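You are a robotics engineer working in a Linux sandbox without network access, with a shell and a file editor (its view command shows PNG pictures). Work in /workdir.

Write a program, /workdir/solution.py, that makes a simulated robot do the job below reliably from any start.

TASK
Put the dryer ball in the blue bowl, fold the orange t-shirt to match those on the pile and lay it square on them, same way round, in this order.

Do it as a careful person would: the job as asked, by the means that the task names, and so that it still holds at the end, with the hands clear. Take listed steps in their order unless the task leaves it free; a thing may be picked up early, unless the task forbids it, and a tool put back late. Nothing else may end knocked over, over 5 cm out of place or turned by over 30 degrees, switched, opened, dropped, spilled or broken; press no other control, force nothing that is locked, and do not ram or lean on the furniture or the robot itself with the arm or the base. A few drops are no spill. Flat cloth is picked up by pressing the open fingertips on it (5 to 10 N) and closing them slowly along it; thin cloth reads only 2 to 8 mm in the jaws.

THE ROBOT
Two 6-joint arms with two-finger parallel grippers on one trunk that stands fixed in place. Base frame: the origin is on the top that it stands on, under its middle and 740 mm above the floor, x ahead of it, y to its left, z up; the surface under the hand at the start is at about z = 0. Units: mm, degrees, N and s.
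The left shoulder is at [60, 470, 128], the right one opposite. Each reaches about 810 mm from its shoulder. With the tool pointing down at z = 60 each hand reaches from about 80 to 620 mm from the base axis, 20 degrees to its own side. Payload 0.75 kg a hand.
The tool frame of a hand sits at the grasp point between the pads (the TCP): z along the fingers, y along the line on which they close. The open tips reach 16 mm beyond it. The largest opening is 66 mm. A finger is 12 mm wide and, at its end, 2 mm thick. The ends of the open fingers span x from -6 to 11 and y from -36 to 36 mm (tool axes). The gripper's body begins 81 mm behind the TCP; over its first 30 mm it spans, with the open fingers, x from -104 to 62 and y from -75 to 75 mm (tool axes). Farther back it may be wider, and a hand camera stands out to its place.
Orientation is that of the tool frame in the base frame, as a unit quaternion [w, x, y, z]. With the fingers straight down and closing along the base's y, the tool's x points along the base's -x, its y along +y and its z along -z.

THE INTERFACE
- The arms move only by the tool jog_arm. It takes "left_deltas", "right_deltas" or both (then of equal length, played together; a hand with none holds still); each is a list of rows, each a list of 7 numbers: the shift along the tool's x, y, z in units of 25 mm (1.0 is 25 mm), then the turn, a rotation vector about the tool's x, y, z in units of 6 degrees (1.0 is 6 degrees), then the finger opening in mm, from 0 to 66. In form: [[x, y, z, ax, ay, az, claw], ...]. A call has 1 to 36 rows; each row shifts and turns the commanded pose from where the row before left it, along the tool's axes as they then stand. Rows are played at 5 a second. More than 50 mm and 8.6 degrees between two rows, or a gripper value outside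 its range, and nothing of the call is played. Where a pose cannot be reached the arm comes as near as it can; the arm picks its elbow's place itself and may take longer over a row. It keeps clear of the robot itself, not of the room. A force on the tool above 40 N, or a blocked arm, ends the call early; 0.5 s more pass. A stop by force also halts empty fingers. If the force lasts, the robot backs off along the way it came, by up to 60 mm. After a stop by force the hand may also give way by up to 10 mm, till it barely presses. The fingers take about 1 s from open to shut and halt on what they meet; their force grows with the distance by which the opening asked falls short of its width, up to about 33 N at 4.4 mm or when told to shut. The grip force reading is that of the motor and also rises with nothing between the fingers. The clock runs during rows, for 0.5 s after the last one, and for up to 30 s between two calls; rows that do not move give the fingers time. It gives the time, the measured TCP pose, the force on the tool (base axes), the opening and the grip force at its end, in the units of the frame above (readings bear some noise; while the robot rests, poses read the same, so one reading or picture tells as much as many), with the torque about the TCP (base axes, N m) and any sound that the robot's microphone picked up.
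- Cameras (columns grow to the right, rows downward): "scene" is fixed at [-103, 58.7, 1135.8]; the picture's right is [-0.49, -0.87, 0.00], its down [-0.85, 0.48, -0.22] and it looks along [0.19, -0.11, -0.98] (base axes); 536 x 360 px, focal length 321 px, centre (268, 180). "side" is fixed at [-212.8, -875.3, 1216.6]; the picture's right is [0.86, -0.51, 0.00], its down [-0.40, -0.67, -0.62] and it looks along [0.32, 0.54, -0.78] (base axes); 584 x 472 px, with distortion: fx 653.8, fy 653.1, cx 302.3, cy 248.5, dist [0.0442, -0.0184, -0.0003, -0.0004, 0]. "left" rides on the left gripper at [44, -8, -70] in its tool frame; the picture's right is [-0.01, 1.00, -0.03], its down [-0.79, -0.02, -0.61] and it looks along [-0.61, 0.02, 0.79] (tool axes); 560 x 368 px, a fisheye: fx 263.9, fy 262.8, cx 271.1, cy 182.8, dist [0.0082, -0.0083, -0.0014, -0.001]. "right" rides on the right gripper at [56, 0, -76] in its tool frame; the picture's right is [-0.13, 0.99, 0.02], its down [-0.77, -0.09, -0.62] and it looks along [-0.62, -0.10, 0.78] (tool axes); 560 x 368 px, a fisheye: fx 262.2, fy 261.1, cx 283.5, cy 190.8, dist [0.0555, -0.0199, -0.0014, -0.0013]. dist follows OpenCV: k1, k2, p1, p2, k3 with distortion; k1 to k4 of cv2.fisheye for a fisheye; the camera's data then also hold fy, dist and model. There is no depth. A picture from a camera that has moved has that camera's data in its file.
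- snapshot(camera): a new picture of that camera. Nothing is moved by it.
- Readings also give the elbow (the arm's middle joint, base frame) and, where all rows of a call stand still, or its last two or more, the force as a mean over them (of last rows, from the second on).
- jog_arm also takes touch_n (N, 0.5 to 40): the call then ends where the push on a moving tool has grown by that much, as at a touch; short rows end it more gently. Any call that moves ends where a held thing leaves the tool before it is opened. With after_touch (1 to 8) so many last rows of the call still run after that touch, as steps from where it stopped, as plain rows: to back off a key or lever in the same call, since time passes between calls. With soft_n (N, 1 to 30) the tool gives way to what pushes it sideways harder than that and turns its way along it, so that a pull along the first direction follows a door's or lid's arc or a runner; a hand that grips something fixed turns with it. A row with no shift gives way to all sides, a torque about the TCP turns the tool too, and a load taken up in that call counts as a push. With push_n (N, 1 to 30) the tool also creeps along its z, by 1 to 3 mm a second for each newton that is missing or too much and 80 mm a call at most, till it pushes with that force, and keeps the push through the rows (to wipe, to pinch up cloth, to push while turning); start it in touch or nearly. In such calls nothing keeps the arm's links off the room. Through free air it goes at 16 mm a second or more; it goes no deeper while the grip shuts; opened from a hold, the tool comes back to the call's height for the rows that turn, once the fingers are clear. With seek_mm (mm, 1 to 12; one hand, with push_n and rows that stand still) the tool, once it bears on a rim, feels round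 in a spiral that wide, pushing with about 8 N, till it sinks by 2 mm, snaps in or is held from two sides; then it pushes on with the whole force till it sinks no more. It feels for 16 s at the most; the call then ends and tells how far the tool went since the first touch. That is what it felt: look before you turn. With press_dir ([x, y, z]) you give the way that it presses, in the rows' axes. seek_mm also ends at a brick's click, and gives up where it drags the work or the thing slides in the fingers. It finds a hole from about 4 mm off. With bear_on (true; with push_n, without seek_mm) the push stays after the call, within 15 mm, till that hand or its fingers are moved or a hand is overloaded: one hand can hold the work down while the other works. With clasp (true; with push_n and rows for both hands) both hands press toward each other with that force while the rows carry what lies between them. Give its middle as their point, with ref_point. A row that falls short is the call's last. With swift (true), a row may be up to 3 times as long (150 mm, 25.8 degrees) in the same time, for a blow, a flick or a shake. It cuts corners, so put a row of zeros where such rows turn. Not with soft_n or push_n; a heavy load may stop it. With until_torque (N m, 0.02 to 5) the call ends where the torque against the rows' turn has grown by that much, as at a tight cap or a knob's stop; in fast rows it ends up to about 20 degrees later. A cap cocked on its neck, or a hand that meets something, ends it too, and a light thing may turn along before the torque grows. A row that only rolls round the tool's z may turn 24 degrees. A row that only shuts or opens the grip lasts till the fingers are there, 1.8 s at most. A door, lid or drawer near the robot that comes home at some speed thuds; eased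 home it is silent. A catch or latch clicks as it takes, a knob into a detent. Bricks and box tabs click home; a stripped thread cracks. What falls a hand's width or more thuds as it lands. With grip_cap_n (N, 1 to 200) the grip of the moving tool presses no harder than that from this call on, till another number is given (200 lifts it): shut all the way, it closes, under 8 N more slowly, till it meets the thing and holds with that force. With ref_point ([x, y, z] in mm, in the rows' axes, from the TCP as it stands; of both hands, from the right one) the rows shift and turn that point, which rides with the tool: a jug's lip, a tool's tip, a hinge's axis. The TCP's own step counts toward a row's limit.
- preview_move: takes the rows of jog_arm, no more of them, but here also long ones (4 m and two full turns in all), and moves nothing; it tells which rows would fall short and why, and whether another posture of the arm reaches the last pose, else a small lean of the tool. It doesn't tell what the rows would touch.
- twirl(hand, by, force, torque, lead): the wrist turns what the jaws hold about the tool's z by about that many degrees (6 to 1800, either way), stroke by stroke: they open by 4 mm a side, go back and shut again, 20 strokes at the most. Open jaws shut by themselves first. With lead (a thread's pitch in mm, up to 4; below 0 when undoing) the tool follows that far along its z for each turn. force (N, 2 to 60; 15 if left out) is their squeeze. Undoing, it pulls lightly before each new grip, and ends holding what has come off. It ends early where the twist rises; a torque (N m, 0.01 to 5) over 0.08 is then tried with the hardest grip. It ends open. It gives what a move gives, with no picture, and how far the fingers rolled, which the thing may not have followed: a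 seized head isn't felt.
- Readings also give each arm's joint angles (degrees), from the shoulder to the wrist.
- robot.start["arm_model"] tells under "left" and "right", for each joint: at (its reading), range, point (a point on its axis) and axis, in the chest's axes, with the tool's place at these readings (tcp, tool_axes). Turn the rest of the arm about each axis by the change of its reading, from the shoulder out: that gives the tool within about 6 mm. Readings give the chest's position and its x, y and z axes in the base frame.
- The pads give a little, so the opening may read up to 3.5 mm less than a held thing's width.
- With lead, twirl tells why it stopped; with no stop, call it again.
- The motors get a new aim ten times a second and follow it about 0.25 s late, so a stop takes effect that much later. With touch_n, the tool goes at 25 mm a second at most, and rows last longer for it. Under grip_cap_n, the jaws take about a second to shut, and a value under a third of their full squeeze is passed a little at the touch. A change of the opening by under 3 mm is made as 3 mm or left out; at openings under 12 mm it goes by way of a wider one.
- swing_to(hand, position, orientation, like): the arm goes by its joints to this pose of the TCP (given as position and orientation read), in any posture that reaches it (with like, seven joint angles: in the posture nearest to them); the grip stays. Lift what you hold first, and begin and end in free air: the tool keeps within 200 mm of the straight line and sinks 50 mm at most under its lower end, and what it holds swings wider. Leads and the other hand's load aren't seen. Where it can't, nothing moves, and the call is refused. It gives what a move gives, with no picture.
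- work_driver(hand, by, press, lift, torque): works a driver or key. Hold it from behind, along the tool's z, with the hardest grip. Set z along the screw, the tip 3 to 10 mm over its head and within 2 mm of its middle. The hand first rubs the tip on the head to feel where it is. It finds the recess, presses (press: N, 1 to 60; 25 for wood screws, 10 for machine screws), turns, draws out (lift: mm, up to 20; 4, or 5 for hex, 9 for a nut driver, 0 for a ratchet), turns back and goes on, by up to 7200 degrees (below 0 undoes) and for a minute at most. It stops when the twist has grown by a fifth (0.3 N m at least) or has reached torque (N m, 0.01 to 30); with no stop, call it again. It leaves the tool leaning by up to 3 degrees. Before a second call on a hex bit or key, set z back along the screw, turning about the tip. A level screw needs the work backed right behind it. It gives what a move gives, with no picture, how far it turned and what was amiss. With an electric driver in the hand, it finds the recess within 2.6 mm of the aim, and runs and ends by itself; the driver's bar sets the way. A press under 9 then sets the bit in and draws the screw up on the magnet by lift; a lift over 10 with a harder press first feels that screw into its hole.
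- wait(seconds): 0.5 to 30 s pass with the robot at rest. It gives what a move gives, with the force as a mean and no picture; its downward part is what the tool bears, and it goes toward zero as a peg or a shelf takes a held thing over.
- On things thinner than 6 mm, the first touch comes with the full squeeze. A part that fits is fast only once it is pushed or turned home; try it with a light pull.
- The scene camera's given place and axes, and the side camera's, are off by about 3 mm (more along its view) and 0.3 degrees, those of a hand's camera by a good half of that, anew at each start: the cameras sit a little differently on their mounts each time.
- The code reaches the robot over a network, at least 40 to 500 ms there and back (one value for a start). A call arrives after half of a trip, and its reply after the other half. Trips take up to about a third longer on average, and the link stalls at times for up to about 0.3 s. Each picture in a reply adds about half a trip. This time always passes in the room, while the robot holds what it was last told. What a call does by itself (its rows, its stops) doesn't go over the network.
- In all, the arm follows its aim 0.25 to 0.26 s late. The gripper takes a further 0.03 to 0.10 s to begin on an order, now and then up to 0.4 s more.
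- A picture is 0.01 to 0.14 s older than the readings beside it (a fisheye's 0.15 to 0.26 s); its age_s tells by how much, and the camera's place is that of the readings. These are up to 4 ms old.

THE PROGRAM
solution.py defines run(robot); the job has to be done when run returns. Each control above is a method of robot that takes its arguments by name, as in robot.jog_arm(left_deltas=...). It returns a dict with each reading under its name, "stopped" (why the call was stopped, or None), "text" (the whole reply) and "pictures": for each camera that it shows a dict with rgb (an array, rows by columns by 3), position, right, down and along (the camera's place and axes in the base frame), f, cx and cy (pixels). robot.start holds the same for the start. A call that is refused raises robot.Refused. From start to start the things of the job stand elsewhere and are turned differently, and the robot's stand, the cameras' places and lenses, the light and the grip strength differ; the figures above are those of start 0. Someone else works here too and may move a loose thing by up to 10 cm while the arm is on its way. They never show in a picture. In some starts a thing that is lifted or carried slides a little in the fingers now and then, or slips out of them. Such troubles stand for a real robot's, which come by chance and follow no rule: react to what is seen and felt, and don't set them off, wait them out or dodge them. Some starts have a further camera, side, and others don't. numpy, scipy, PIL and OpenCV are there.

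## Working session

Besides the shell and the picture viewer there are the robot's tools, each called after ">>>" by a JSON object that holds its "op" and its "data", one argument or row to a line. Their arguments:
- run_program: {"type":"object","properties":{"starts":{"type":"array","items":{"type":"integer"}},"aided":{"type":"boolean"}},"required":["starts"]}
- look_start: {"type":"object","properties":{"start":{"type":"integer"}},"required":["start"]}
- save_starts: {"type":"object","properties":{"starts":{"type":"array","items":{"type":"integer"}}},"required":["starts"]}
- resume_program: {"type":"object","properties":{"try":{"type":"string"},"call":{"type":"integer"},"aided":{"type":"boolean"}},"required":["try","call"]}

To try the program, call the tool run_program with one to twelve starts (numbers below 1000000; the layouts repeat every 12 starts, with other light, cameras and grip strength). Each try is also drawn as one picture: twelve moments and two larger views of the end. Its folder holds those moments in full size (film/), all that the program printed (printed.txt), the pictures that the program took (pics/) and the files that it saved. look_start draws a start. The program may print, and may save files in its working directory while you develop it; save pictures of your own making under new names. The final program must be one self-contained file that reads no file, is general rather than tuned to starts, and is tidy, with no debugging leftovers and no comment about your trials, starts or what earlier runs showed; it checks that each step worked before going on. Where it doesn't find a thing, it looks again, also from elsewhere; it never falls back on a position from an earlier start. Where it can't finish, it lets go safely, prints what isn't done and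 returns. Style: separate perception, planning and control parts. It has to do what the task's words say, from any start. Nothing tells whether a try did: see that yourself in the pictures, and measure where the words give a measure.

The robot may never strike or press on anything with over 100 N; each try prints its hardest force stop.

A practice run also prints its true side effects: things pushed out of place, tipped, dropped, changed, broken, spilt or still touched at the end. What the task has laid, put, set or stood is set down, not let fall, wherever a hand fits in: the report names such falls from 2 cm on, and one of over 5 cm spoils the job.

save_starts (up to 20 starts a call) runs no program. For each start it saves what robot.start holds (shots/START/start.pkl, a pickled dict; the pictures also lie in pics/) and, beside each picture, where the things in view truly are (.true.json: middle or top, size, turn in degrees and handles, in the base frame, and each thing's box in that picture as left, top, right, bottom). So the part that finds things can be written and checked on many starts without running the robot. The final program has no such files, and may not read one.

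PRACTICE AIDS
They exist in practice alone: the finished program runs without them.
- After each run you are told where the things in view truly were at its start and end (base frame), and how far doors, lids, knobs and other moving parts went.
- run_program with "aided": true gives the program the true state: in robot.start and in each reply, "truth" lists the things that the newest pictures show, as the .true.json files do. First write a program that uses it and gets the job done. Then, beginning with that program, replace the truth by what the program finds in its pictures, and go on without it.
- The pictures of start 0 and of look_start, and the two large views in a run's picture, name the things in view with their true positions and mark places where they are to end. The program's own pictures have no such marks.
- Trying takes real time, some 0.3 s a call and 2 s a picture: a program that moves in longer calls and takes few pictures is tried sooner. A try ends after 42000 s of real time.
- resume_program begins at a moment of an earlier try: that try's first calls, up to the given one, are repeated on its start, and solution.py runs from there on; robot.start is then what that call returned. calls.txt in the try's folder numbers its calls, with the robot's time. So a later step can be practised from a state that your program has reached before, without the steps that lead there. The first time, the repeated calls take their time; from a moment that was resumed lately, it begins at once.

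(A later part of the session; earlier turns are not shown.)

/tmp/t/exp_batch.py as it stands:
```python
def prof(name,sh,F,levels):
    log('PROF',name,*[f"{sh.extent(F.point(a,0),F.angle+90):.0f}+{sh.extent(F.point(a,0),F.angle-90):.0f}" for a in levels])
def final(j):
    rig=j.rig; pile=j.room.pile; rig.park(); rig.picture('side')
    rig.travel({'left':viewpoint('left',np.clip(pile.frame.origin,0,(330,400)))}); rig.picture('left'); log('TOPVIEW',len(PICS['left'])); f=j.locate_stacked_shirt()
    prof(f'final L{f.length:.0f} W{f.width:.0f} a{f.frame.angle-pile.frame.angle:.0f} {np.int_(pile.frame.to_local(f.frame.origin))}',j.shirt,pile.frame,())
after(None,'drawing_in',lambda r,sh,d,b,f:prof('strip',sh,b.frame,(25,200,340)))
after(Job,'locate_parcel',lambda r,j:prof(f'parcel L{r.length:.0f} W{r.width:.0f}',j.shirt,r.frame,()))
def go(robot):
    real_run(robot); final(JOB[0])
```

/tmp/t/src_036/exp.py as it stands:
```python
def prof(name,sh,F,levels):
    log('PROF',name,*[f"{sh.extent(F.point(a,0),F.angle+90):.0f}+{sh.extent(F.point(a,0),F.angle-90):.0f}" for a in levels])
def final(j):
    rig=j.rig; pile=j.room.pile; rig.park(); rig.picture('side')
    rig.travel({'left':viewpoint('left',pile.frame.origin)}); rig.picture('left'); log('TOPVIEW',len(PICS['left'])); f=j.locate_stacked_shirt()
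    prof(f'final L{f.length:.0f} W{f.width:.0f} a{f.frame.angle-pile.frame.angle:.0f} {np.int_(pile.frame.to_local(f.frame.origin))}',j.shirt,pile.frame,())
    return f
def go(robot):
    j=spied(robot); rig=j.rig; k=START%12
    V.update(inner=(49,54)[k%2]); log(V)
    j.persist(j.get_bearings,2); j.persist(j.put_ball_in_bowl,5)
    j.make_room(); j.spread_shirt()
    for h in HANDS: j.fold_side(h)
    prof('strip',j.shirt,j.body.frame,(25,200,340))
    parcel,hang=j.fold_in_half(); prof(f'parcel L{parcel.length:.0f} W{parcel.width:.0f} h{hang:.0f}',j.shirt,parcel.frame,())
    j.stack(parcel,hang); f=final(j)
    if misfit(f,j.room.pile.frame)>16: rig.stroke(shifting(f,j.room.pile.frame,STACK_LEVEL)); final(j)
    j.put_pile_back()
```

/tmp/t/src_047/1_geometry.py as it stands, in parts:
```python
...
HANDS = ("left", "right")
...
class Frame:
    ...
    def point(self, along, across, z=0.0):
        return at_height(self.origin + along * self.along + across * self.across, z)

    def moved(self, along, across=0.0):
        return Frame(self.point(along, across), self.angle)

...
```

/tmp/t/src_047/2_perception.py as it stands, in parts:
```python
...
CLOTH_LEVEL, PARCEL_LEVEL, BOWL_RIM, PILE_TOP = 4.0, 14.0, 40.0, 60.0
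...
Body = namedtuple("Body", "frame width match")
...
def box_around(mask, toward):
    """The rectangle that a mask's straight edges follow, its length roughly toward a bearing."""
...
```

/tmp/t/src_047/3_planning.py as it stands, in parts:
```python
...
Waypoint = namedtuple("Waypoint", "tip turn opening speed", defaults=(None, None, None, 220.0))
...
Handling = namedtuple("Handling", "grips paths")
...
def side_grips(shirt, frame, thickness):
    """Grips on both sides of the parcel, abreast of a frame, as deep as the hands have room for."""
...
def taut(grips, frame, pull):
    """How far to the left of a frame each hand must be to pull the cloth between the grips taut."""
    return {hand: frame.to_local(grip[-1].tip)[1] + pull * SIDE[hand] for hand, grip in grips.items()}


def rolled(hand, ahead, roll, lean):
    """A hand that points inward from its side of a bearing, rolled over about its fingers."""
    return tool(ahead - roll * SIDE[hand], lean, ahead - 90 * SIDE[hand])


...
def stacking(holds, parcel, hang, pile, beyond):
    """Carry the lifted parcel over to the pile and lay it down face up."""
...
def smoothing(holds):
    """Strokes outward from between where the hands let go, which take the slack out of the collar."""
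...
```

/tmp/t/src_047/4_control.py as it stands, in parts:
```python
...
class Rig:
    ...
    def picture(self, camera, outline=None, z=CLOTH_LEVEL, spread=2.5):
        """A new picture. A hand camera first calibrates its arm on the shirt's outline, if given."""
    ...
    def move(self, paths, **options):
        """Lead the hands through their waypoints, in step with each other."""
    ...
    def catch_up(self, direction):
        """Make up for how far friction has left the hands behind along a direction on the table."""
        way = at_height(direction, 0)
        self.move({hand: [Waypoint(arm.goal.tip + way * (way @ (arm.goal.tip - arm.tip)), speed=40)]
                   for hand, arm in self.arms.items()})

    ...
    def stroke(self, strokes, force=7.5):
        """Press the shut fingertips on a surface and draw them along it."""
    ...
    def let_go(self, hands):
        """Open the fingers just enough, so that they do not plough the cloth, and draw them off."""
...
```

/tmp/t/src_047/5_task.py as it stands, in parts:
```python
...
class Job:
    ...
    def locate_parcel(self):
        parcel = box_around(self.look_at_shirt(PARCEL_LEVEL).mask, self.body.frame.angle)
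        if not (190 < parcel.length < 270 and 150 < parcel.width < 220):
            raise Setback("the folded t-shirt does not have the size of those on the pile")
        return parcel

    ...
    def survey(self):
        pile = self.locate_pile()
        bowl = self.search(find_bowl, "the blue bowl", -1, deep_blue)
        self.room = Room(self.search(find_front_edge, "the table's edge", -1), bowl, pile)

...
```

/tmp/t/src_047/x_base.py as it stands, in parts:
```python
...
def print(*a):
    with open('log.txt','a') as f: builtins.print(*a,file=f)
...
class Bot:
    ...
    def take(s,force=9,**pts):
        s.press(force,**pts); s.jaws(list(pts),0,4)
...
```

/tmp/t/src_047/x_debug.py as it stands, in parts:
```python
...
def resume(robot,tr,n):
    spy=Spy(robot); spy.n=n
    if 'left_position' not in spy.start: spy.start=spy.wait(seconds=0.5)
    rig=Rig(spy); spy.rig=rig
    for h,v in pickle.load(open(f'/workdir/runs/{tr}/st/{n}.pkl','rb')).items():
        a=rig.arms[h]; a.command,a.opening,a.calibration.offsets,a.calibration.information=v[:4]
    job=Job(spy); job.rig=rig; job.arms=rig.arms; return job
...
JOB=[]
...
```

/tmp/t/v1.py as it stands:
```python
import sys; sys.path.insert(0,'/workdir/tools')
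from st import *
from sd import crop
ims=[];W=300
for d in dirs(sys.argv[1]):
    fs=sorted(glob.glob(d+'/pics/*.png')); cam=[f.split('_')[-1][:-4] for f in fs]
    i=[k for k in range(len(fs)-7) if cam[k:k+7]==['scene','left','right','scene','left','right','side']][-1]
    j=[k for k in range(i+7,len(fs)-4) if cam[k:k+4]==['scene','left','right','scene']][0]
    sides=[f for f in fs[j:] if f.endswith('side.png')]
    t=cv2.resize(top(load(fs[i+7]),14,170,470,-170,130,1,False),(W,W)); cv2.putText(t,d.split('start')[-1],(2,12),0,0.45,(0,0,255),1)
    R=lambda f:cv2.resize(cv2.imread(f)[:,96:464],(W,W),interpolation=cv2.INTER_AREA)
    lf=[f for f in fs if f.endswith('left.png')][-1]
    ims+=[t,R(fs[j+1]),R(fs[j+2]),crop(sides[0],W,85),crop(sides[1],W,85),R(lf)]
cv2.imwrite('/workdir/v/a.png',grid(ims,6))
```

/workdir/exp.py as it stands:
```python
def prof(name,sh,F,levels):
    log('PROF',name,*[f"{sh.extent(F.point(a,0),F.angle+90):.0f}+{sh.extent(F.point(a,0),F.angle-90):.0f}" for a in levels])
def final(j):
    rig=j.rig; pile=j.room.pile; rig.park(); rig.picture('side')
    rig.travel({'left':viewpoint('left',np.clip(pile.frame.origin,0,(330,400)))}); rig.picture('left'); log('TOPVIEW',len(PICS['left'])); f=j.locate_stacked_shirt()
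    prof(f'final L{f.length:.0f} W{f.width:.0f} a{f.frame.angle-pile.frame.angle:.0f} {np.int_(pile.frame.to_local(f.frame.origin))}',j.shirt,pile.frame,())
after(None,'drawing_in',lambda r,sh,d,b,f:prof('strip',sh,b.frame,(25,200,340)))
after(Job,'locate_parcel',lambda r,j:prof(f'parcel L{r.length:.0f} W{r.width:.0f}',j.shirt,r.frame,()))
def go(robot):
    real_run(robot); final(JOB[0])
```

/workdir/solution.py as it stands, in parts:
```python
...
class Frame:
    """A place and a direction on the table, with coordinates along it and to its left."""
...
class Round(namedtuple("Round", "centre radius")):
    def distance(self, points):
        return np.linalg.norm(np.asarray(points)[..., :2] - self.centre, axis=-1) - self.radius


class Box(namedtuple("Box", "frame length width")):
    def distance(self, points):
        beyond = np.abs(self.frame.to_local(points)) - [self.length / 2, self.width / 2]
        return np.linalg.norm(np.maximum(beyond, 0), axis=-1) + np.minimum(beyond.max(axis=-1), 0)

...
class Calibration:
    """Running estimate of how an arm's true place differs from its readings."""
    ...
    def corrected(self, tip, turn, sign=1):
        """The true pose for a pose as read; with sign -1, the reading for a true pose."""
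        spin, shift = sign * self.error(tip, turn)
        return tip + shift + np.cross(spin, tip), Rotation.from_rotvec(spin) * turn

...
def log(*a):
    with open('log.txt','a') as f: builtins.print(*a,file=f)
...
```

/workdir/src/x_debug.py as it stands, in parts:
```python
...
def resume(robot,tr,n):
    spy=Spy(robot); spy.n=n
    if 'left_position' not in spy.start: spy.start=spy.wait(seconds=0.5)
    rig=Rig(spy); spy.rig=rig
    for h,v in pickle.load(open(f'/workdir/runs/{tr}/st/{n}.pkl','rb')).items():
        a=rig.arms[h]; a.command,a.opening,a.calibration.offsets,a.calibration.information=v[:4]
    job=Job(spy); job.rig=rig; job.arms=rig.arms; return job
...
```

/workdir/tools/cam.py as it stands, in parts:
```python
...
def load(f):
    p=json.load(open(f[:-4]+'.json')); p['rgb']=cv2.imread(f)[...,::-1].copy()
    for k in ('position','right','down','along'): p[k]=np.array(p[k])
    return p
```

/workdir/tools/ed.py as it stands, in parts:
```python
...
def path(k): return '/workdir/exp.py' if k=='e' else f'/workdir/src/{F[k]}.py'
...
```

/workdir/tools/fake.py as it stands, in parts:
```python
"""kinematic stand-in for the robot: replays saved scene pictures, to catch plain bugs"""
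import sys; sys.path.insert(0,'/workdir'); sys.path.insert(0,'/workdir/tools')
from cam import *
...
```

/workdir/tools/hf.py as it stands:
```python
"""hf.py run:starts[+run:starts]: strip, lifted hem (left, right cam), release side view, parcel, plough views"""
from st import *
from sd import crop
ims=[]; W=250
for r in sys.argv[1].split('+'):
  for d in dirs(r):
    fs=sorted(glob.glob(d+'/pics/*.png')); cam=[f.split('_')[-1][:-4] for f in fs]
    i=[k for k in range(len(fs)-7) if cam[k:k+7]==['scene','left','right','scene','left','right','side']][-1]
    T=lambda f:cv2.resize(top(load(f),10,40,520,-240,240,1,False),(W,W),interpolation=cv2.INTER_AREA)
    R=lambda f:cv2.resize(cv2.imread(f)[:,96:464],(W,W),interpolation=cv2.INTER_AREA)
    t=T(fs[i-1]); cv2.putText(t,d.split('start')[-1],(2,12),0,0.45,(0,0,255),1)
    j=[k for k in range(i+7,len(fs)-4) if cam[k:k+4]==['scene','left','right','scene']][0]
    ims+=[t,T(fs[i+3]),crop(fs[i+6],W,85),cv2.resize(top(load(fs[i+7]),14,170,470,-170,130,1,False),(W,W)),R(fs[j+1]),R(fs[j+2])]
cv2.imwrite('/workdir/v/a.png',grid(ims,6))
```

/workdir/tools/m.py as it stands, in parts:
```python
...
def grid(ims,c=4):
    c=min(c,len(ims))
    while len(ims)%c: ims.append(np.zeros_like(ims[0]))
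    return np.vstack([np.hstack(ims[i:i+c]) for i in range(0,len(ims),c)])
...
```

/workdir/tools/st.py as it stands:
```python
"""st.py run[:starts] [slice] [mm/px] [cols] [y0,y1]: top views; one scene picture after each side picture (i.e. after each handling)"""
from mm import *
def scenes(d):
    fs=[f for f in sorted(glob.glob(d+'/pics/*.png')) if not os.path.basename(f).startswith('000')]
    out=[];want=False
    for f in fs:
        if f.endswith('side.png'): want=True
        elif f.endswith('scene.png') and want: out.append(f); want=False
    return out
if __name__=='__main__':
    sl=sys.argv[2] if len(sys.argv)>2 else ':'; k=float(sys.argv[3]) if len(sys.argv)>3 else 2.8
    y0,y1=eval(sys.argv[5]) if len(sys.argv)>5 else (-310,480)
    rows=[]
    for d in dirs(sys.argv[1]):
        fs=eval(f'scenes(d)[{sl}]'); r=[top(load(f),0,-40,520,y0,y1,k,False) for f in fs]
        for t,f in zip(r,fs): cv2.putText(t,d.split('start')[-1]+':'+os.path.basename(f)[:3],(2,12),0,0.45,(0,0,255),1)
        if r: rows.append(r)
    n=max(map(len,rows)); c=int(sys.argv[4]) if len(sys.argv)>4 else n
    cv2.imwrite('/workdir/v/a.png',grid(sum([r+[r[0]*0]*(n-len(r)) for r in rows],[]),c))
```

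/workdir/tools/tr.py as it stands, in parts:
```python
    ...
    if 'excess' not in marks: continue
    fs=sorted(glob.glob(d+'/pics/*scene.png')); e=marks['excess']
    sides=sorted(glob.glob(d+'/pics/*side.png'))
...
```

View /workdir/v/a.png

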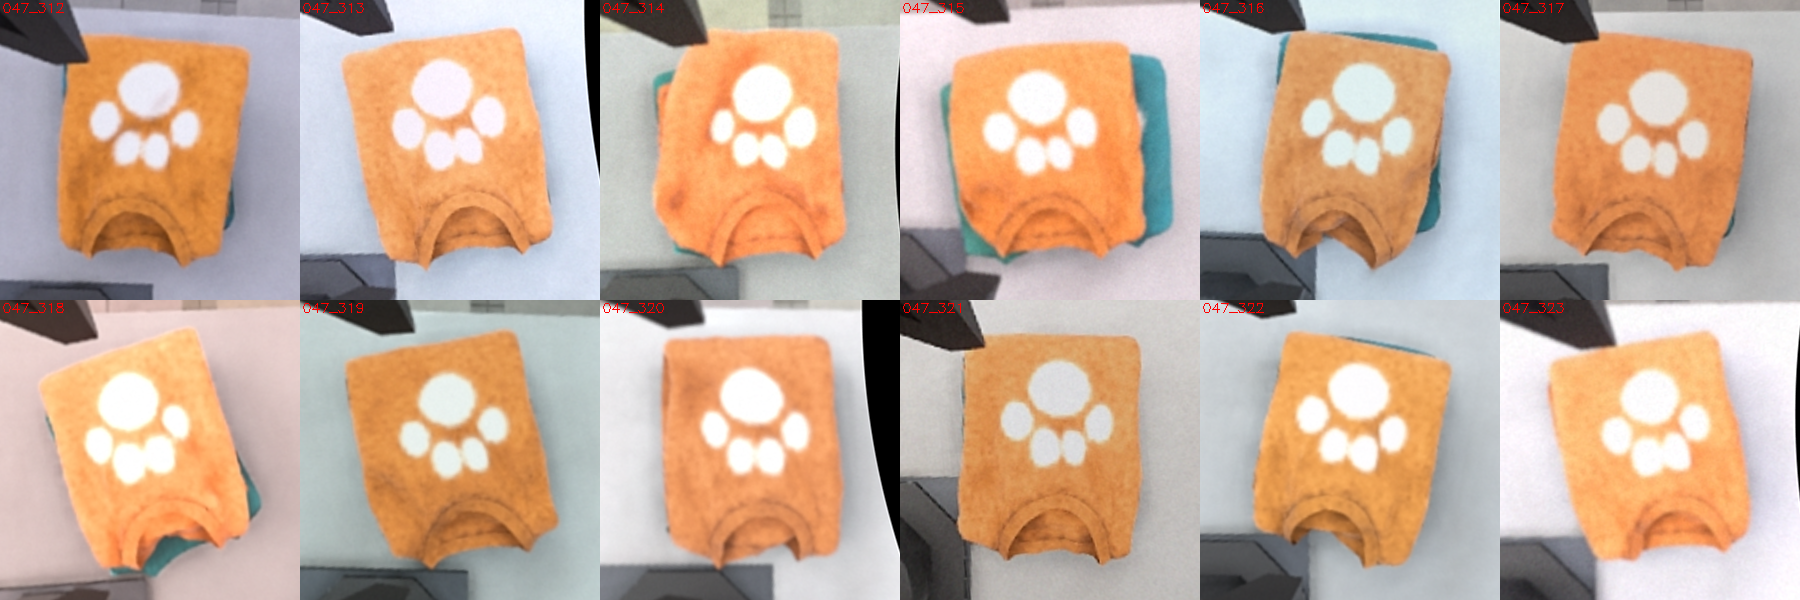

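```bash
cd /workdir; grep -n 'found the\|MOVED\|shift\|!!' runs/047_start315/log.txt | cut -c1-150; grep -n 'pick_ball' runs/047_start315/log.txt | cut -c1-150; cat > /tmp/t/v4.py <<'E'
import sys; sys.path.insert(0,'/workdir/tools')
from st import *
d='/workdir/runs/'+sys.argv[1]; fs=sorted(glob.glob(d+'/pics/*scene.png')); fs=eval('fs['+sys.argv[2]+']')
x0,x1,y0,y1=eval(sys.argv[3]); ims=[]
for f in fs:
    t=top(load(f),float(sys.argv[5]) if len(sys.argv)>5 else 30,x0,x1,y0,y1,float(sys.argv[4]),False); cv2.putText(t,os.path.basename(f)[:3],(2,12),0,0.45,(0,0,255),1); ims.append(t)
cv2.imwrite('/workdir/v/a.png',grid(ims,6))
E
cd tools; rm -f ../v/a.png; ls ../runs/047_start315/pics/*scene.png | wc -l; python /tmp/t/v4.py 047_start315 ::3 '(-40,480,-100,480)' 2.2
```

```text
3:found the pile Box(frame=F([232.3 244.3],17.4), length=np.float64(214.93431938962664), width=np.float64(177.78856945757354))
4:found the blue bowl Round(centre=array([ 158.3, -300.8]), radius=62.73362731933594)
5:found the table's edge F([461.9  44.5],5.5)
6:found the dryer ball Round(centre=array([ 21., 318.]), radius=np.float64(23.0))
27:found the blue bowl False
28:found the pile Box(frame=F([232.3 244.3],17.5), length=np.float64(214.96488420244688), width=np.float64(177.96426323224722))
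29:found the blue bowl Round(centre=array([ 158.4, -300.7]), radius=62.61773681640625)
30:found the table's edge F([461.9  44.5],5.5)
34:found the dryer ball Round(centre=array([ 21., 318.]), radius=np.float64(24.0))
45:found the dryer ball Round(centre=array([113.,  48.]), radius=np.float64(28.0))
56:found the blue bowl True
57:found the pile Box(frame=F([232.3 244.4],17.4), length=np.float64(215.03399183208253), width=np.float64(177.90117628092975))
58:found the blue bowl Round(centre=array([ 158.5, -300.7]), radius=62.64110565185547)
59:found the table's edge F([461.9  44.5],5.5)
134:found the pile Box(frame=F([267.7 254.3],6.0), length=np.float64(217.47117196682007), width=np.float64(243.7191406945061))
135:shift -1.0017140859427747
154:shift -1.0854423879360455
36:[37 49s/46] put_ball_in_bowl/pick_ball l[ 23 317 75] e[ 2 -1 3] F[ 0 -1 4] w66.0 L10
37:[39 52s/50] put_ball_in_bowl/pick_ball l[ 39 326 13] e[ 0 -2 3] F[-1 -1 4] w66.0 L10
38:[40 54s/51] put_ball_in_bowl/pick_ball l[ 39 326 13] e[ 0 -2 3] F[0 0 7] w49.9 L10
47:[48 72s/68] put_ball_in_bowl/pick_ball r[115 46 75] e[ 2 -2 3] F[ 1 -1 2] w65.8 L15
48:[50 75s/72] put_ball_in_bowl/pick_ball r[114 60 13] e[ 3 -1 4] F[0 1 3] w65.8 L16
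49:[51 77s/74] put_ball_in_bowl/pick_ball r[113 60 12] e[ 2 -1 3] F[0 1 5] w49.9 L16
55
```

View /workdir/v/a.png

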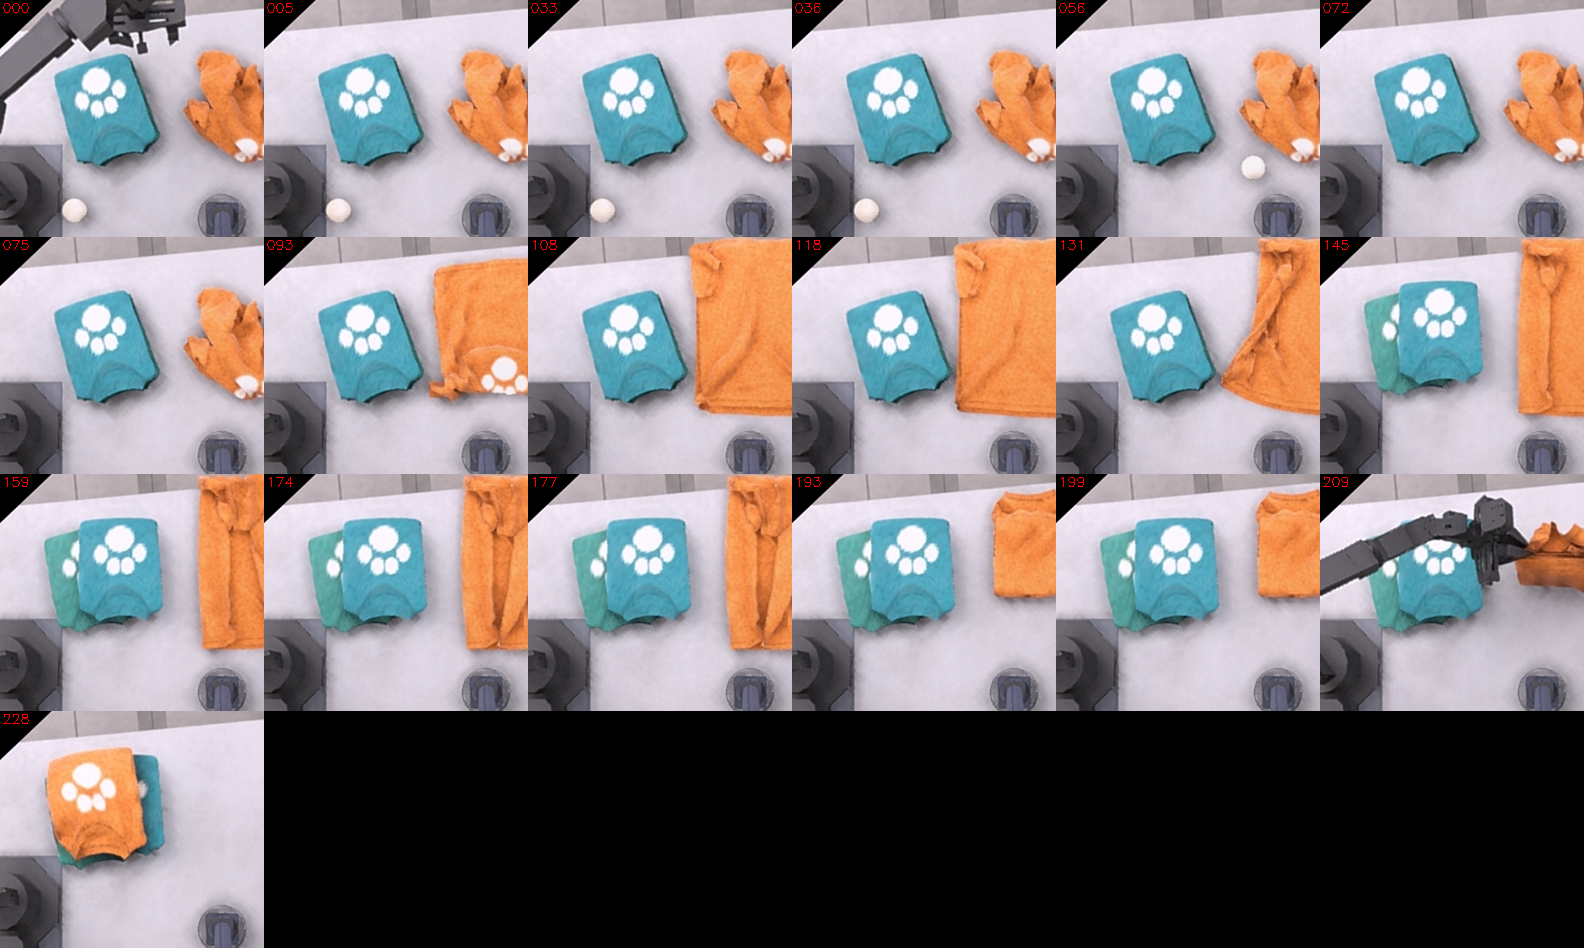

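```bash
cd /workdir; sed -n 88,116p runs/047_start315/log.txt | cut -c1-150; ls runs/047_start315/pics | grep png | sed -n '38,52p' | tr '\n' ' '; cat > /tmp/t/v5.py <<'E'
import sys; sys.path.insert(0,'/workdir/tools')
from st import *
d='/workdir/runs/'+sys.argv[1]; a,b=int(sys.argv[2]),int(sys.argv[3]); ims=[]
for f in sorted(glob.glob(d+'/pics/*.png')):
    n=int(os.path.basename(f)[:3])
    if a<=n<=b:
        t=cv2.imread(f) if 'scene' not in f else top(load(f),10,-40,500,-330,480,1.5,False)
        t=cv2.resize(t,(450,300),interpolation=cv2.INTER_AREA); cv2.putText(t,os.path.basename(f)[:-4],(2,12),0,0.45,(0,0,255),1); ims.append(t)
cv2.imwrite('/workdir/v/a.png',grid(ims,4))
E
cd tools; rm -f ../v/a.png; python /tmp/t/v5.py 047_start315 132 145
```

```text
[102 163s/553] handle/take l[437 122 46] e[2 0 7] F[ 3 -2 4] w36.0 L4
[105 165s/561] pinch/press l[437 123 4] e[ 4 1 12] F[ 0 0 15] w36.5 L4
[106 167s/584] take/pinch l[440 106 4] e[ 8 3 12] F[-3 4 12] w3.1 L4
[107 170s/618] handle/lay l[438 -33 21] e[-1 2 -1] F[-10 16 0] w2.9 L22
[109 171s/632] _lg/let_go l[439 -34 21] e[0 2 1] F[0 0 2] w24.0 L22
[110 173s/643] _lg/let_go l[429 -31 71] e[ -1 4 -22] F[ 1 0 -5] w24.0 L23
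[111 176s/646] look_at_shirt/park l[344 499 197] e[ 4 -1 0] F[8 0 2] w24.0 L3
[114 180s/649] handle/take l[171 113 48] e[ 2 -1 8] F[ 0 -2 6] w38.2 L3
[117 182s/658] pinch/press l[168 113 3] e[ 1 -2 6] F[ 1 -3 4] w38.2 L3
[118 183s/667] pinch/press l[169 111 1] e[ 2 -4 8] F[ 0 -3 12] w37.9 L2
[119 185s/690] take/pinch l[169 96 2] e[ 4 0 10] F[-2 8 15] w3.1 L3
[120 188s/721] handle/lay l[111 -9 17] e[3 3 1] F[0 8 2] w2.9 L33
[122 189s/731] _lg/let_go l[111 -11 15] e[3 1 0] F[ 2 -10 2] w24.0 L32
[123 190s/744] _lg/let_go l[110 -21 67] e[ 2 3 -13] F[ 1 -15 -1] w24.0 L26
[124 194s/746] look_at_shirt/park l[338 499 196] e[-2 -1 -1] F[-6 -1 -5] w24.0 L4
[128 198s/750] handle/take r[ 432 -233 46] e[-1 -1 6] F[2 1 3] w36.5 L6
[131 200s/757] pinch/press r[ 434 -231 2] e[0 0 6] F[1 1 4] w36.5 L7
[132 200s/764] pinch/press r[ 434 -231 1] e[0 0 9] F[ 2 0 13] w36.5 L7
[133 202s/781] take/pinch r[ 438 -216 1] e[ 3 -3 10] F[-6 -5 10] w3.4 L6
[134 205s/810] handle/lay r[452 -50 22] e[-3 -3 0] F[ -9 -13 0] w2.6 L16
[136 207s/829] _lg/let_go r[451 -51 21] e[-3 -4 -1] F[ -7 -10 -2] w23.5 L16
[137 208s/838] _lg/let_go r[448 -43 78] e[ -2 -1 -16] F[ 8 10 -2] w23.5 L17
[138 212s/841] look_at_shirt/park r[ 340 -499 197] e[ 0 1 -1] F[6 0 0] w23.5 L0
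[141 216s/844] handle/take r[ 148 -174 45] e[0 1 4] F[0 1 4] w35.5 L0
[144 218s/852] pinch/press r[ 147 -174 3] e[-2 1 5] F[1 1 4] w35.5 L0
[145 218s/859] pinch/press r[ 148 -173 1] e[-1 2 5] F[0 0 5] w35.5 L0
[146 219s/867] pinch/press r[ 148 -172 1] e[-1 3 7] F[ 0 -1 10] w35.3 L0
[147 221s/886] take/pinch r[ 147 -156 1] e[1 1 7] F[-2 -8 16] w2.9 L2
[148 224s/911] handle/lay r[108 -44 17] e[ 2 -2 0] F[ -2 -13 0] w2.6 L35
116_scene.png 117_scene.png 118_scene.png 120_scene.png 121_left.png 125_side.png 130_scene.png 131_scene.png 133_scene.png 134_left.png 139_side.png 144_scene.png 145_scene.png 146_scene.png 148_scene.png 
```

View /workdir/v/a.png

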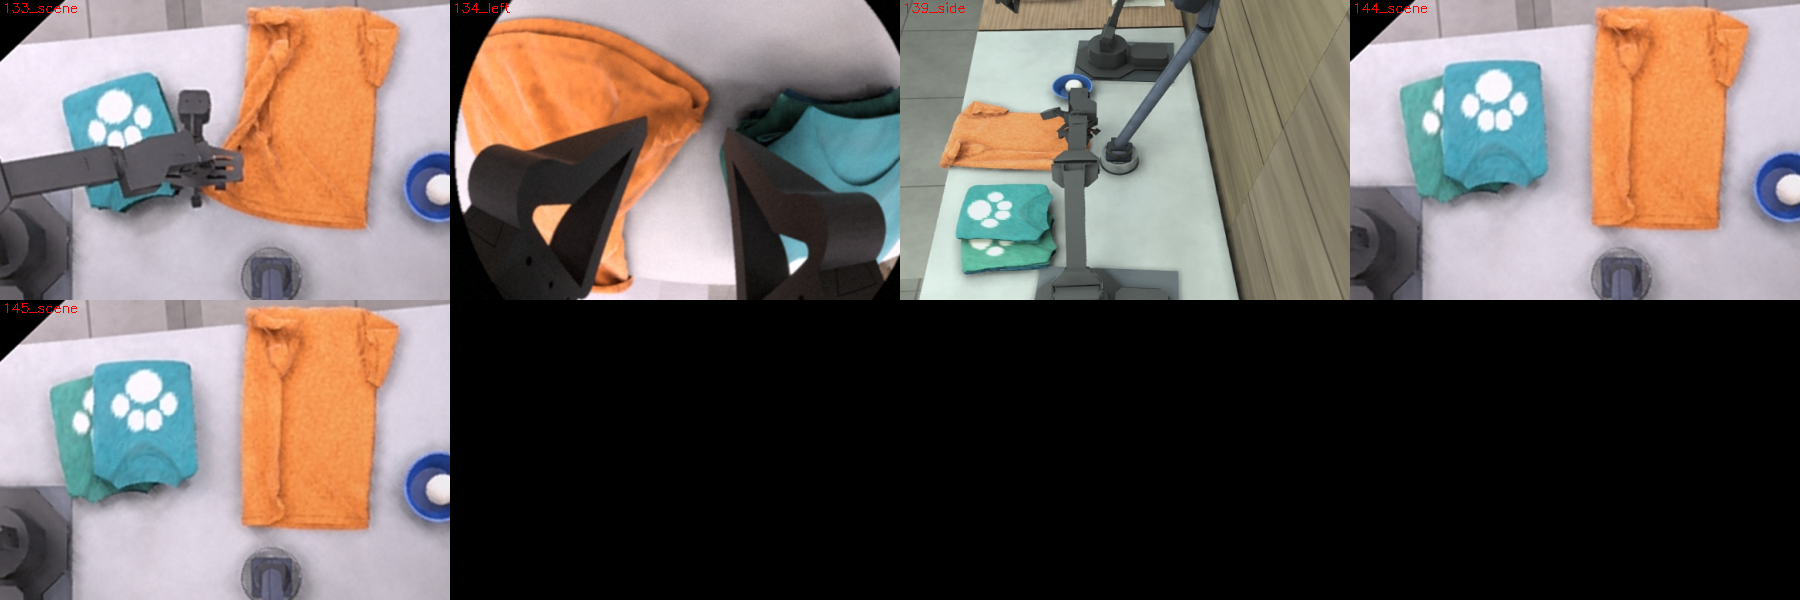

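```bash
cd /workdir; cat > /tmp/t/audit.py <<'E'
import sys,re,glob,pickle,os,numpy as np,collections
sys.path.insert(0,'/workdir'); os.chdir('/tmp/t')
import solution as S
num=lambda s:[float(x) for x in re.findall(r'-?\d+\.?\d*',s.replace('float64',''))]
R=collections.defaultdict(list)
for run in sys.argv[1:]:
  for d in sorted(glob.glob(f'/workdir/runs/{run}_*')):
    pile=bowl=None; k=0; best={}
    for l in open(d+'/log.txt'):
        if l.startswith('found the pile'): v=num(l); pile=S.Box(S.Frame(v[:2],v[2]),229,189)
        if l.startswith('found the blue bowl Round'): v=num(l); bowl=S.Round(np.array(v[:2]),v[2])
        m=re.match(r'\[(\d+) \S+ (\S+) (.*)',l)
        if not m or pile is None: continue
        n,who=int(m[1]),m[2]
        if who.endswith('/take') or 'stroke' in who.split('/')[1:] or 'pick_ball' in who: stage=who
        if 'slide_pile' in who or 'stack' in who or 'final' in who or 'feel' in who or 'move_ball' in who or 'carry_ball' in who: stage=None
        if 'park' in who or not stage: continue
        st=pickle.load(open(f'{d}/st/{n}.pkl','rb'))
        for h in S.HANDS:
            if h[0]+'[' not in m[3].replace(' e[',''): continue
            cmd,op,off,inf,rd=st[h]; c=S.Calibration(h); c.offsets=off
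            tip,turn=c.corrected(*rd)
            P=np.array([tip+turn.apply([0,s*(op/2+2+0.41*b),-b]) for s in(1,-1) for b in range(0,98,8)])
            for name,th,top in (('pile',pile,63),('bowl',bowl,38)):
                Q=P[P[:,2]<top]
                if len(Q):
                    c=th.distance(Q).min(); key=(name,stage,h[0],tuple(np.int_(tip[:2]//60)))
                    if c<10 and c<best.get(key,(99,))[0]: best[key]=(c,n,np.int_(tip))
    for key,(c,n,t) in best.items(): print(d[-12:].replace('start',''),'L%d'%(int(d[-3:])%12),*key[:3],f'{c:.0f}',n,t)
E
python /tmp/t/audit.py 037 039 042 043 047 | sort -k3,4 -k2,2 | cut -c1-90
```

```text
Traceback (most recent call last):
  File "/tmp/t/audit.py", line 17, in <module>
    if 'park' in who or not stage: continue
                            ^^^^^
NameError: name 'stage' is not defined
```

```bash
cd /workdir; sed -i 's/pile=bowl=None; k=0/pile=bowl=stage=None; k=0/' /tmp/t/audit.py; python /tmp/t/audit.py 037 039 042 043 047 | sort -k3,4 -k2,2 | cut -c1-90
```

```text
037_259 L7 bowl handle/take r 1 147 [ 141 -116    4]
039_283 L7 bowl handle/take r 4 147 [ 170 -129    9]
042_295 L7 bowl handle/take r 6 136 [ 151 -118    1]
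047_314 L2 pile handle/take l 7 111 [406 213   2]
039_279 L3 pile handle/take l -8 115 [164 100   2]
042_291 L3 pile handle/take l -16 110 [156 101   0]
043_303 L3 pile handle/take l -15 119 [160 107   8]
047_315 L3 pile handle/take l -28 118 [168 110   0]
037_261 L9 pile handle/take l 1 115 [120 126   0]
037_261 L9 pile handle/take l 4 114 [119 127   1]
042_297 L9 pile handle/take l -4 126 [109 136   1]
043_309 L9 pile handle/take l 0 120 [131 127   3]
047_321 L9 pile handle/take l -5 126 [147 134   0]
039_279 L3 pile put_ball_in_bowl/pick_ball l 5 36 [ 37 323  13]
042_291 L3 pile put_ball_in_bowl/pick_ball l 10 33 [ 35 326  12]
042_292 L4 pile put_ball_in_bowl/pick_ball l -0 73 [129 291  34]
```

```bash
cd /workdir; grep -A14 'lift_parcel/take' runs/047_start314/log.txt | cut -c1-160; grep -A12 'fold_in_half/take' runs/047_start314/log.txt | cut -c1-160; for d in runs/04[37]_*; do echo -n "${d##*start} "; grep 'lift_parcel/carry' $d/log.txt | grep -o 'w[0-9.]*' | tr '\n' ' '; grep 'catch_up' $d/log.txt | grep -o 'w[0-9.]*' | tr '\n' ' '; echo; done | paste - - ; cd tools; rm -f ../v/a.png; python hf.py 047:314,316,315; cp ../v/a.png /tmp/t/b.png; python /tmp/t/v1.py 047:314;  python -c "
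import cv2,numpy as np
a,b=cv2.imread('/tmp/t/b.png'),cv2.imread('/workdir/v/a.png'); cv2.imwrite('/workdir/v/a.png',np.vstack([a,cv2.resize(b,(1500,250))]))"
```

```text
[205 312s/1204] lift_parcel/take l[360 86 60] e[1 3 6] F[ 0 -1 3] w44.5 L12 | r[366 -64 60] e[ 1 -2 5] F[2 1 4] w43.9 L12
[209 314s/1215] pinch/press l[359 82 5] e[2 0 6] F[ 2 -1 5] w44.5 L12 | r[367 -60 6] e[ 2 -1 8] F[ 0 0 10] w44.2 L12
[210 314s/1227] pinch/press l[359 81 4] e[ 2 0 10] F[-1 1 16] w44.9 L12
[211 315s/1237] pinch/press l[359 81 4] e[2 0 5] F[-1 1 10] w44.5 L12
[212 318s/1279] take/pinch l[362 54 1] e[ 3 -1 6] F[ 5 -3 6] w5.1 L23 | r[371 -31 5] e[ 7 2 12] F[ 4 3 13] w7.8 L24
[213 321s/1332] lift_parcel/carry l[237 72 171] e[ 1 1 -4] F[ 6 -6 1] w4.4 L54 | r[242 -61 172] e[-1 0 -3] F[5 7 0] w6.5 L54
[215 329s/1452] stack/carry l[297 361 117] e[36 -4 33] F[7 1 0] w4.4 L34 | r[287 226 116] e[39 -7 32] F[2 3 1] w6.1 L46
[216 332s/1495] stack/carry l[260 366 86] e[-1 1 2] F[1 2 4] w4.4 L31 | r[252 229 82] e[ 3 -4 -2] F[ -5 -15 0] w6.1 L41
[217 332s/1508] stack/catch_up l[260 365 84] e[-3 1 1] F[-2 1 2] w4.4 L31 | r[249 230 82] e[ 4 -4 -2] F[-2 -8 0] w6.1 L41
[219 334s/1539] _lg/let_go l[260 365 84] e[-3 1 1] F[-2 0 0] w24.1 L31 | r[247 231 82] e[ 2 -3 -2] F[ -5 -18 0] w24.1 L41
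[220 336s/1560] _lg/let_go l[260 377 138] e[-4 0 -4] F[ 2 -2 -5] w24.1 L32 | r[243 217 137] e[ 0 -1 -22] F[ 6 19 0] w24.1 L41
[221 337s/1564] stack/stroke l[259 345 133] e[0 2 1] F[6 0 2] w0.0 L31 | r[252 248 129] e[ 2 -4 -3] F[ -4 -11 1] w0.0 L51
[222 339s/1579] stroke/press l[259 343 71] e[0 1 3] F[1 1 4] w0.0 L31 | r[251 256 65] e[ 2 -1 10] F[0 0 6] w0.0 L52
[223 340s/1595] stroke/press l[259 343 69] e[0 1 4] F[1 1 4] w0.0 L32
[224 341s/1610] stroke/press l[259 342 67] e[0 1 4] F[1 2 6] w0.0 L32
[162 243s/935] fold_in_half/take l[78 72 47] e[2 0 5] F[ 1 -1 3] w32.6 L15 | r[ 86 -45 48] e[ 0 -1 6] F[0 1 4] w31.3 L14
[166 245s/943] pinch/press l[76 70 3] e[ 2 -3 6] F[ 1 -1 7] w32.6 L15 | r[ 87 -42 3] e[0 1 7] F[0 1 6] w31.3 L14
[167 246s/951] pinch/press r[ 87 -41 3] e[ 0 3 10] F[ 0 -1 12] w31.3 L15
[168 247s/959] pinch/press l[76 69 2] e[ 2 -4 8] F[ 0 3 11] w32.6 L16
[169 248s/977] take/pinch l[85 66 2] e[-5 -2 8] F[-4 7 10] w3.7 L16 | r[ 98 -34 3] e[-4 2 10] F[-2 -9 13] w2.0 L15
[170 251s/1006] fold_in_half/carry l[107 71 195] e[ 0 3 -10] F[-1 -1 -4] w3.7 L13 | r[116 -40 195] e[-1 -3 -9] F[ 0 0 -4] w2.0 L13
[174 256s/1059] fold_in_half/lay l[354 84 31] e[-3 2 1] F[-10 8 0] w3.7 L40 | r[360 -29 29] e[-2 -1 -1] F[-15 -12 0] w1.7 L42
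[176 257s/1077] _lg/let_go l[354 84 30] e[-2 2 0] F[-11 8 0] w23.8 L40 | r[361 -28 28] e[-1 -1 -1] F[-9 -8 0] w23.8 L42
[177 259s/1095] _lg/let_go l[368 91 76] e[ -3 2 -15] F[ 0 0 -4] w23.8 L41 | r[377 -34 78] e[ -1 -1 -15] F[ 6 6 -4] w23.8 L41
[178 262s/1100] look_at_shirt/park l[336 499 192] e[-4 -1 -6] F[-2 0 -5] w23.8 L1 | r[ 339 -498 192] e[-1 2 -6] F[ 1 0 -5] w23.8 L1
PROF parcel L238 W182
PROF parcel L238 W182
found the pile Box(frame=F([302.4 358.3],4.3), length=np.float64(214.6963389557113), width=np.float64(177.27815154935925))
300 w6.5 w6.8 w6.5 w6.8 	301 w4.8 w6.9 w4.8 w6.9 
302 w5.1 w7.8 w5.1 w7.8 	303 w6.7 w7.8 w6.7 w7.8 
304 w6.6 w6.1 w6.7 w4.6 	305 w5.4 w6.8 w5.4 w6.8 
306 w4.5 w4.7 w4.5 w4.7 	307 w6.1 w6.1 w6.1 w6.1 
308 w7.0 w7.8 w7.0 w7.8 	309 w4.8 w6.0 w4.8 w5.4 
310 w7.0 w7.6 w7.3 w7.6 	311 w6.3 w7.2 w6.3 w7.4 
312 w6.7 w7.6 w6.7 w7.4 	313 w6.6 w7.8 w6.7 w7.3 
314 w4.4 w6.5 w4.4 w6.1 	315 w5.3 w6.7 w4.8 w6.5 
316 w6.8 w5.1 w7.0 w4.9 	317 w6.8 w7.4 w6.8 w7.2 
318 w4.8 w6.5 w4.8 w6.2 	319 w5.0 w7.6 w5.0 w6.8 
320 w6.8 w7.2 w6.8 w6.8 	321 w6.3 w6.9 w6.3 w6.9 
322 w6.4 w6.4 w6.4 w6.4 	323 w5.1 w5.4 w5.1 w5.1 
```

View /workdir/v/a.png

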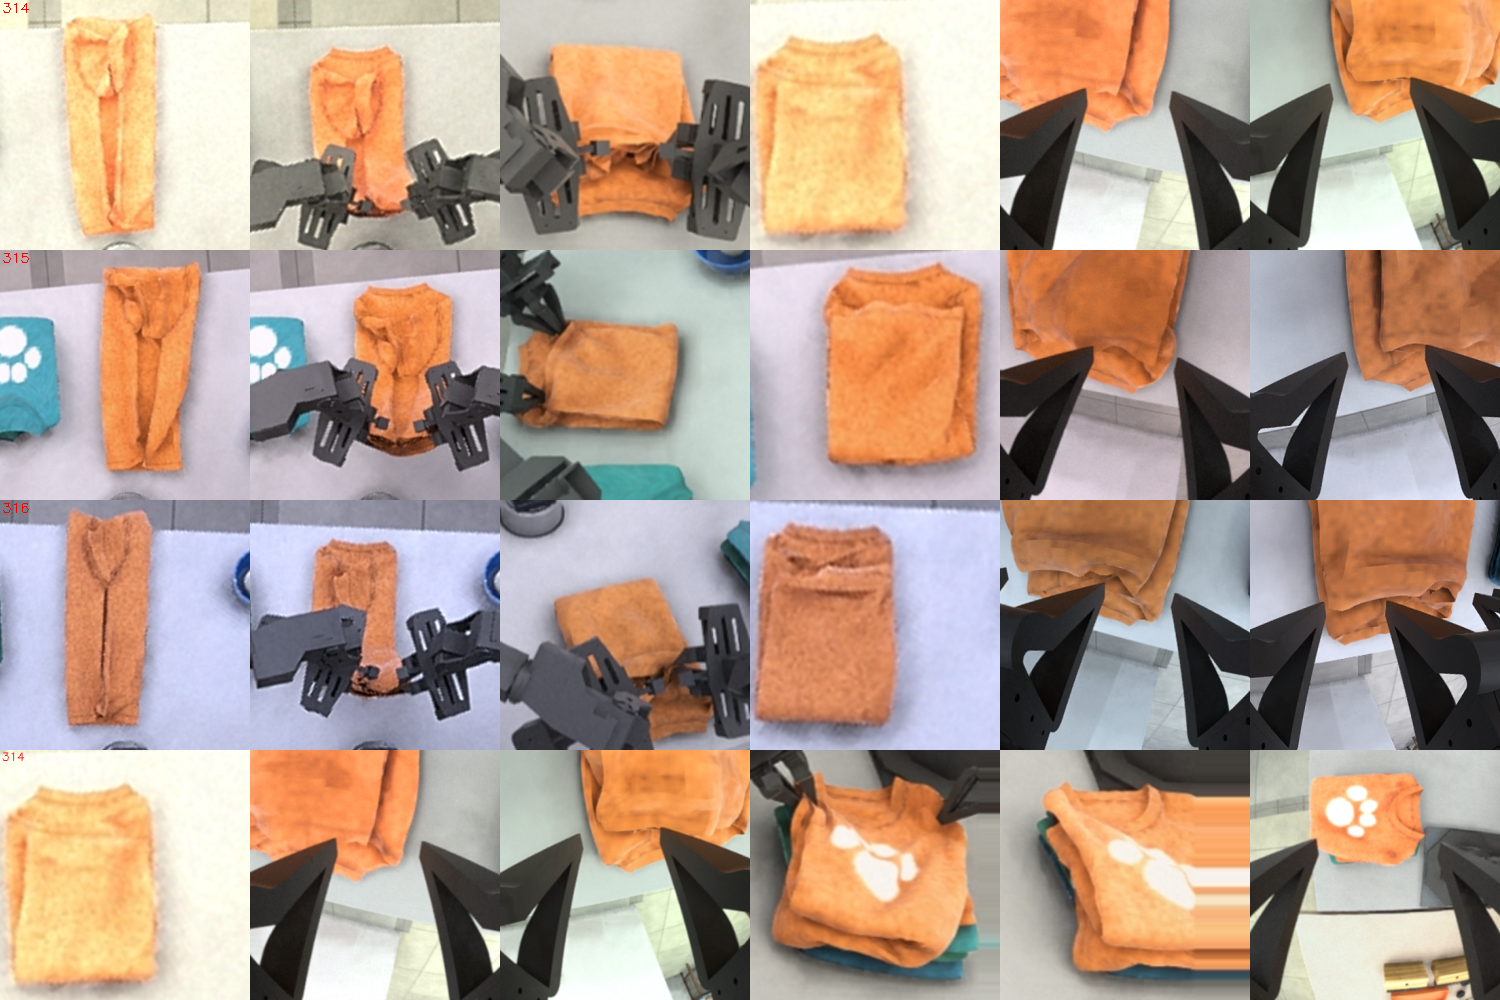

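```bash
cd /workdir; grep -B7 'lift_parcel/take' runs/047_start314/log.txt | cut -c1-160; grep '^body\|found the table' runs/047_start314/log.txt | tail -2; sed -n 200,208p runs/047_start314/calls.txt; cp /tmp/t/exp_batch.py exp.py; cat >> exp.py <<'E'
INSET,PULL=0,20
def lifting(shirt, deeper, parcel, hang):
    parcel = box_around(shirt.mask, parcel.frame.angle)
    held = parcel.frame.moved(hang - parcel.length / 2)
    grips = side_grips(shirt, held, 9 + deeper / 6)
    return Handling(grips, {
        hand: [Waypoint(held.point(-back * hang, across, up * hang),
                        rolled(hand, held.angle, roll, lean), speed=140)
               for back, up, roll, lean in ((0.2, 0.55, 45, 45), (0.7, 1, 85, 55))]
        for hand, across in taut(grips, held, PULL).items()})
def go(robot):
    j=resume(robot.r,'047_start314',202); JOB.insert(0,j); rig=j.rig; rig.robot.rig=rig
    j.survey(); pile=j.room.pile; j.body=Body(Frame((80,10),1),312,1)
    parcel=j.locate_parcel(); hang=parcel.length-63-INSET
    H=j.take(lambda cloth,deeper:lifting(cloth,deeper,parcel,hang),PARCEL_LEVEL,4)
    def pics():
        for c in ('side','left','right','scene'): rig.picture(c)
    pics(); rig.move({h:p[:1] for h,p in H.paths.items()}); pics(); rig.move({h:p[1:] for h,p in H.paths.items()}); pics()
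    P=stacking({h:p[-1] for h,p in H.paths.items()},parcel,hang,pile,34)
    rig.move({h:p[:1] for h,p in P.items()}); pics(); rig.move({h:p[1:4] for h,p in P.items()}); pics(); rig.move({h:p[4:] for h,p in P.items()})
    holds={h:p[-1] for h,p in P.items()}
    rig.catch_up(pile.frame.along); rig.let_go(HANDS); rig.stroke(smoothing(holds))
    final(j)
E
./mk
```

```text
[198 297s/1185] slide_pile/feel_table l[314 500 5] e[0 1 3] F[2 1 4] w14.3 L26
[199 298s/1185] slide_pile/feel_table l[314 500 5] e[0 1 4] F[-2 3 13] w14.6 L26
[200 302s/1193] bring_pile_in_reach/slide_pile l[338 412 20] e[-5 -1 0] F[-7 -1 0] w66.0 L27
[201 307s/1199] bring_pile_in_reach/slide_pile l[336 499 193] e[-4 -1 -4] F[-2 0 -6] w66.0 L1
found the pile Box(frame=F([301.2 289.1],-3.6), length=np.float64(215.12794062942442), width=np.float64(176.81929834872818))
shift -69.01830770179913
   beyond 32
[205 312s/1204] lift_parcel/take l[360 86 60] e[1 3 6] F[ 0 -1 3] w44.5 L12 | r[366 -64 60] e[ 1 -2 5] F[2 1 4] w43.9 L12
body Body(frame=F([79.8 12.1],2.0), width=np.float64(305.6221693185059), match=np.float64(0.9078320265131906))
body Body(frame=F([76. 17.],1.0), width=np.float64(311.6977649984944), match=np.float64(0.9313780275653034))
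200 302.5 s jog_arm
201 307.0 s jog_arm
202 307.1 s snapshot
203 307.5 s snapshot
204 307.7 s snapshot
205 311.5 s jog_arm
206 311.6 s snapshot
207 311.8 s snapshot
208 312.0 s snapshot
unused ['START']
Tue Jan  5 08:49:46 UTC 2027
```

>>> {"op": "resume_program", "data": {
  "try": "047_start314",
  "call": 202,
  "aided": true
}}

```text
start 314: the program ran to its end; ended at 362 s after 52 calls; force stops 0; side effects: tee pile was pushed out of place; picture: runs/048_start314/film.png
truly, at the start (base frame, mm): dryer ball middle [105.0, 292.0, 21.0], turned 118.0 degrees; blue bowl top [294.0, -416.0, -2.0], turned 52.0 degrees; orange t-shirt middle [205.0, -49.0, 15.0], its own corners (two of the hem, then the upper outer ends) [[239.0, -72.0, -4.0], [259.0, -58.0, -4.0], [233.0, 43.0, -5.0], [267.0, -171.0, -4.0]], the middle of its top edge [185.0, -94.0, -5.0], 29% lying open; enamel bowl middle [294.0, -416.0, 13.0], turned 52.0 degrees; folded t-shirt middle [301.0, 358.0, 46.0], turned 93.0 degrees; folded t-shirt middle [294.0, 351.0, 25.0], turned 95.0 degrees; folded t-shirt middle [300.0, 360.0, 4.0], turned 92.0 degrees
truly, at the end (base frame, mm): dryer ball middle [291.0, -415.0, 25.0], turned 41.0 degrees; blue bowl top [294.0, -416.0, -2.0], turned 52.0 degrees; orange t-shirt middle [335.0, 266.0, 73.0], its own corners (two of the hem, then the upper outer ends) [[254.0, 243.0, 60.0], [349.0, 235.0, 59.0], [349.0, 322.0, 57.0], [336.0, 236.0, 62.0]], the middle of its top edge [199.0, 291.0, 58.0], 29% lying open; enamel bowl middle [294.0, -416.0, 13.0], turned 52.0 degrees; folded t-shirt middle [301.0, 289.0, 46.0], turned 86.0 degrees; folded t-shirt middle [295.0, 288.0, 25.0], turned 87.0 degrees; folded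 t-shirt middle [301.0, 294.0, 4.0], turned 84.0 degrees; side brush middle [196.0, 818.0, 36.0], turned 92.0 degrees
```

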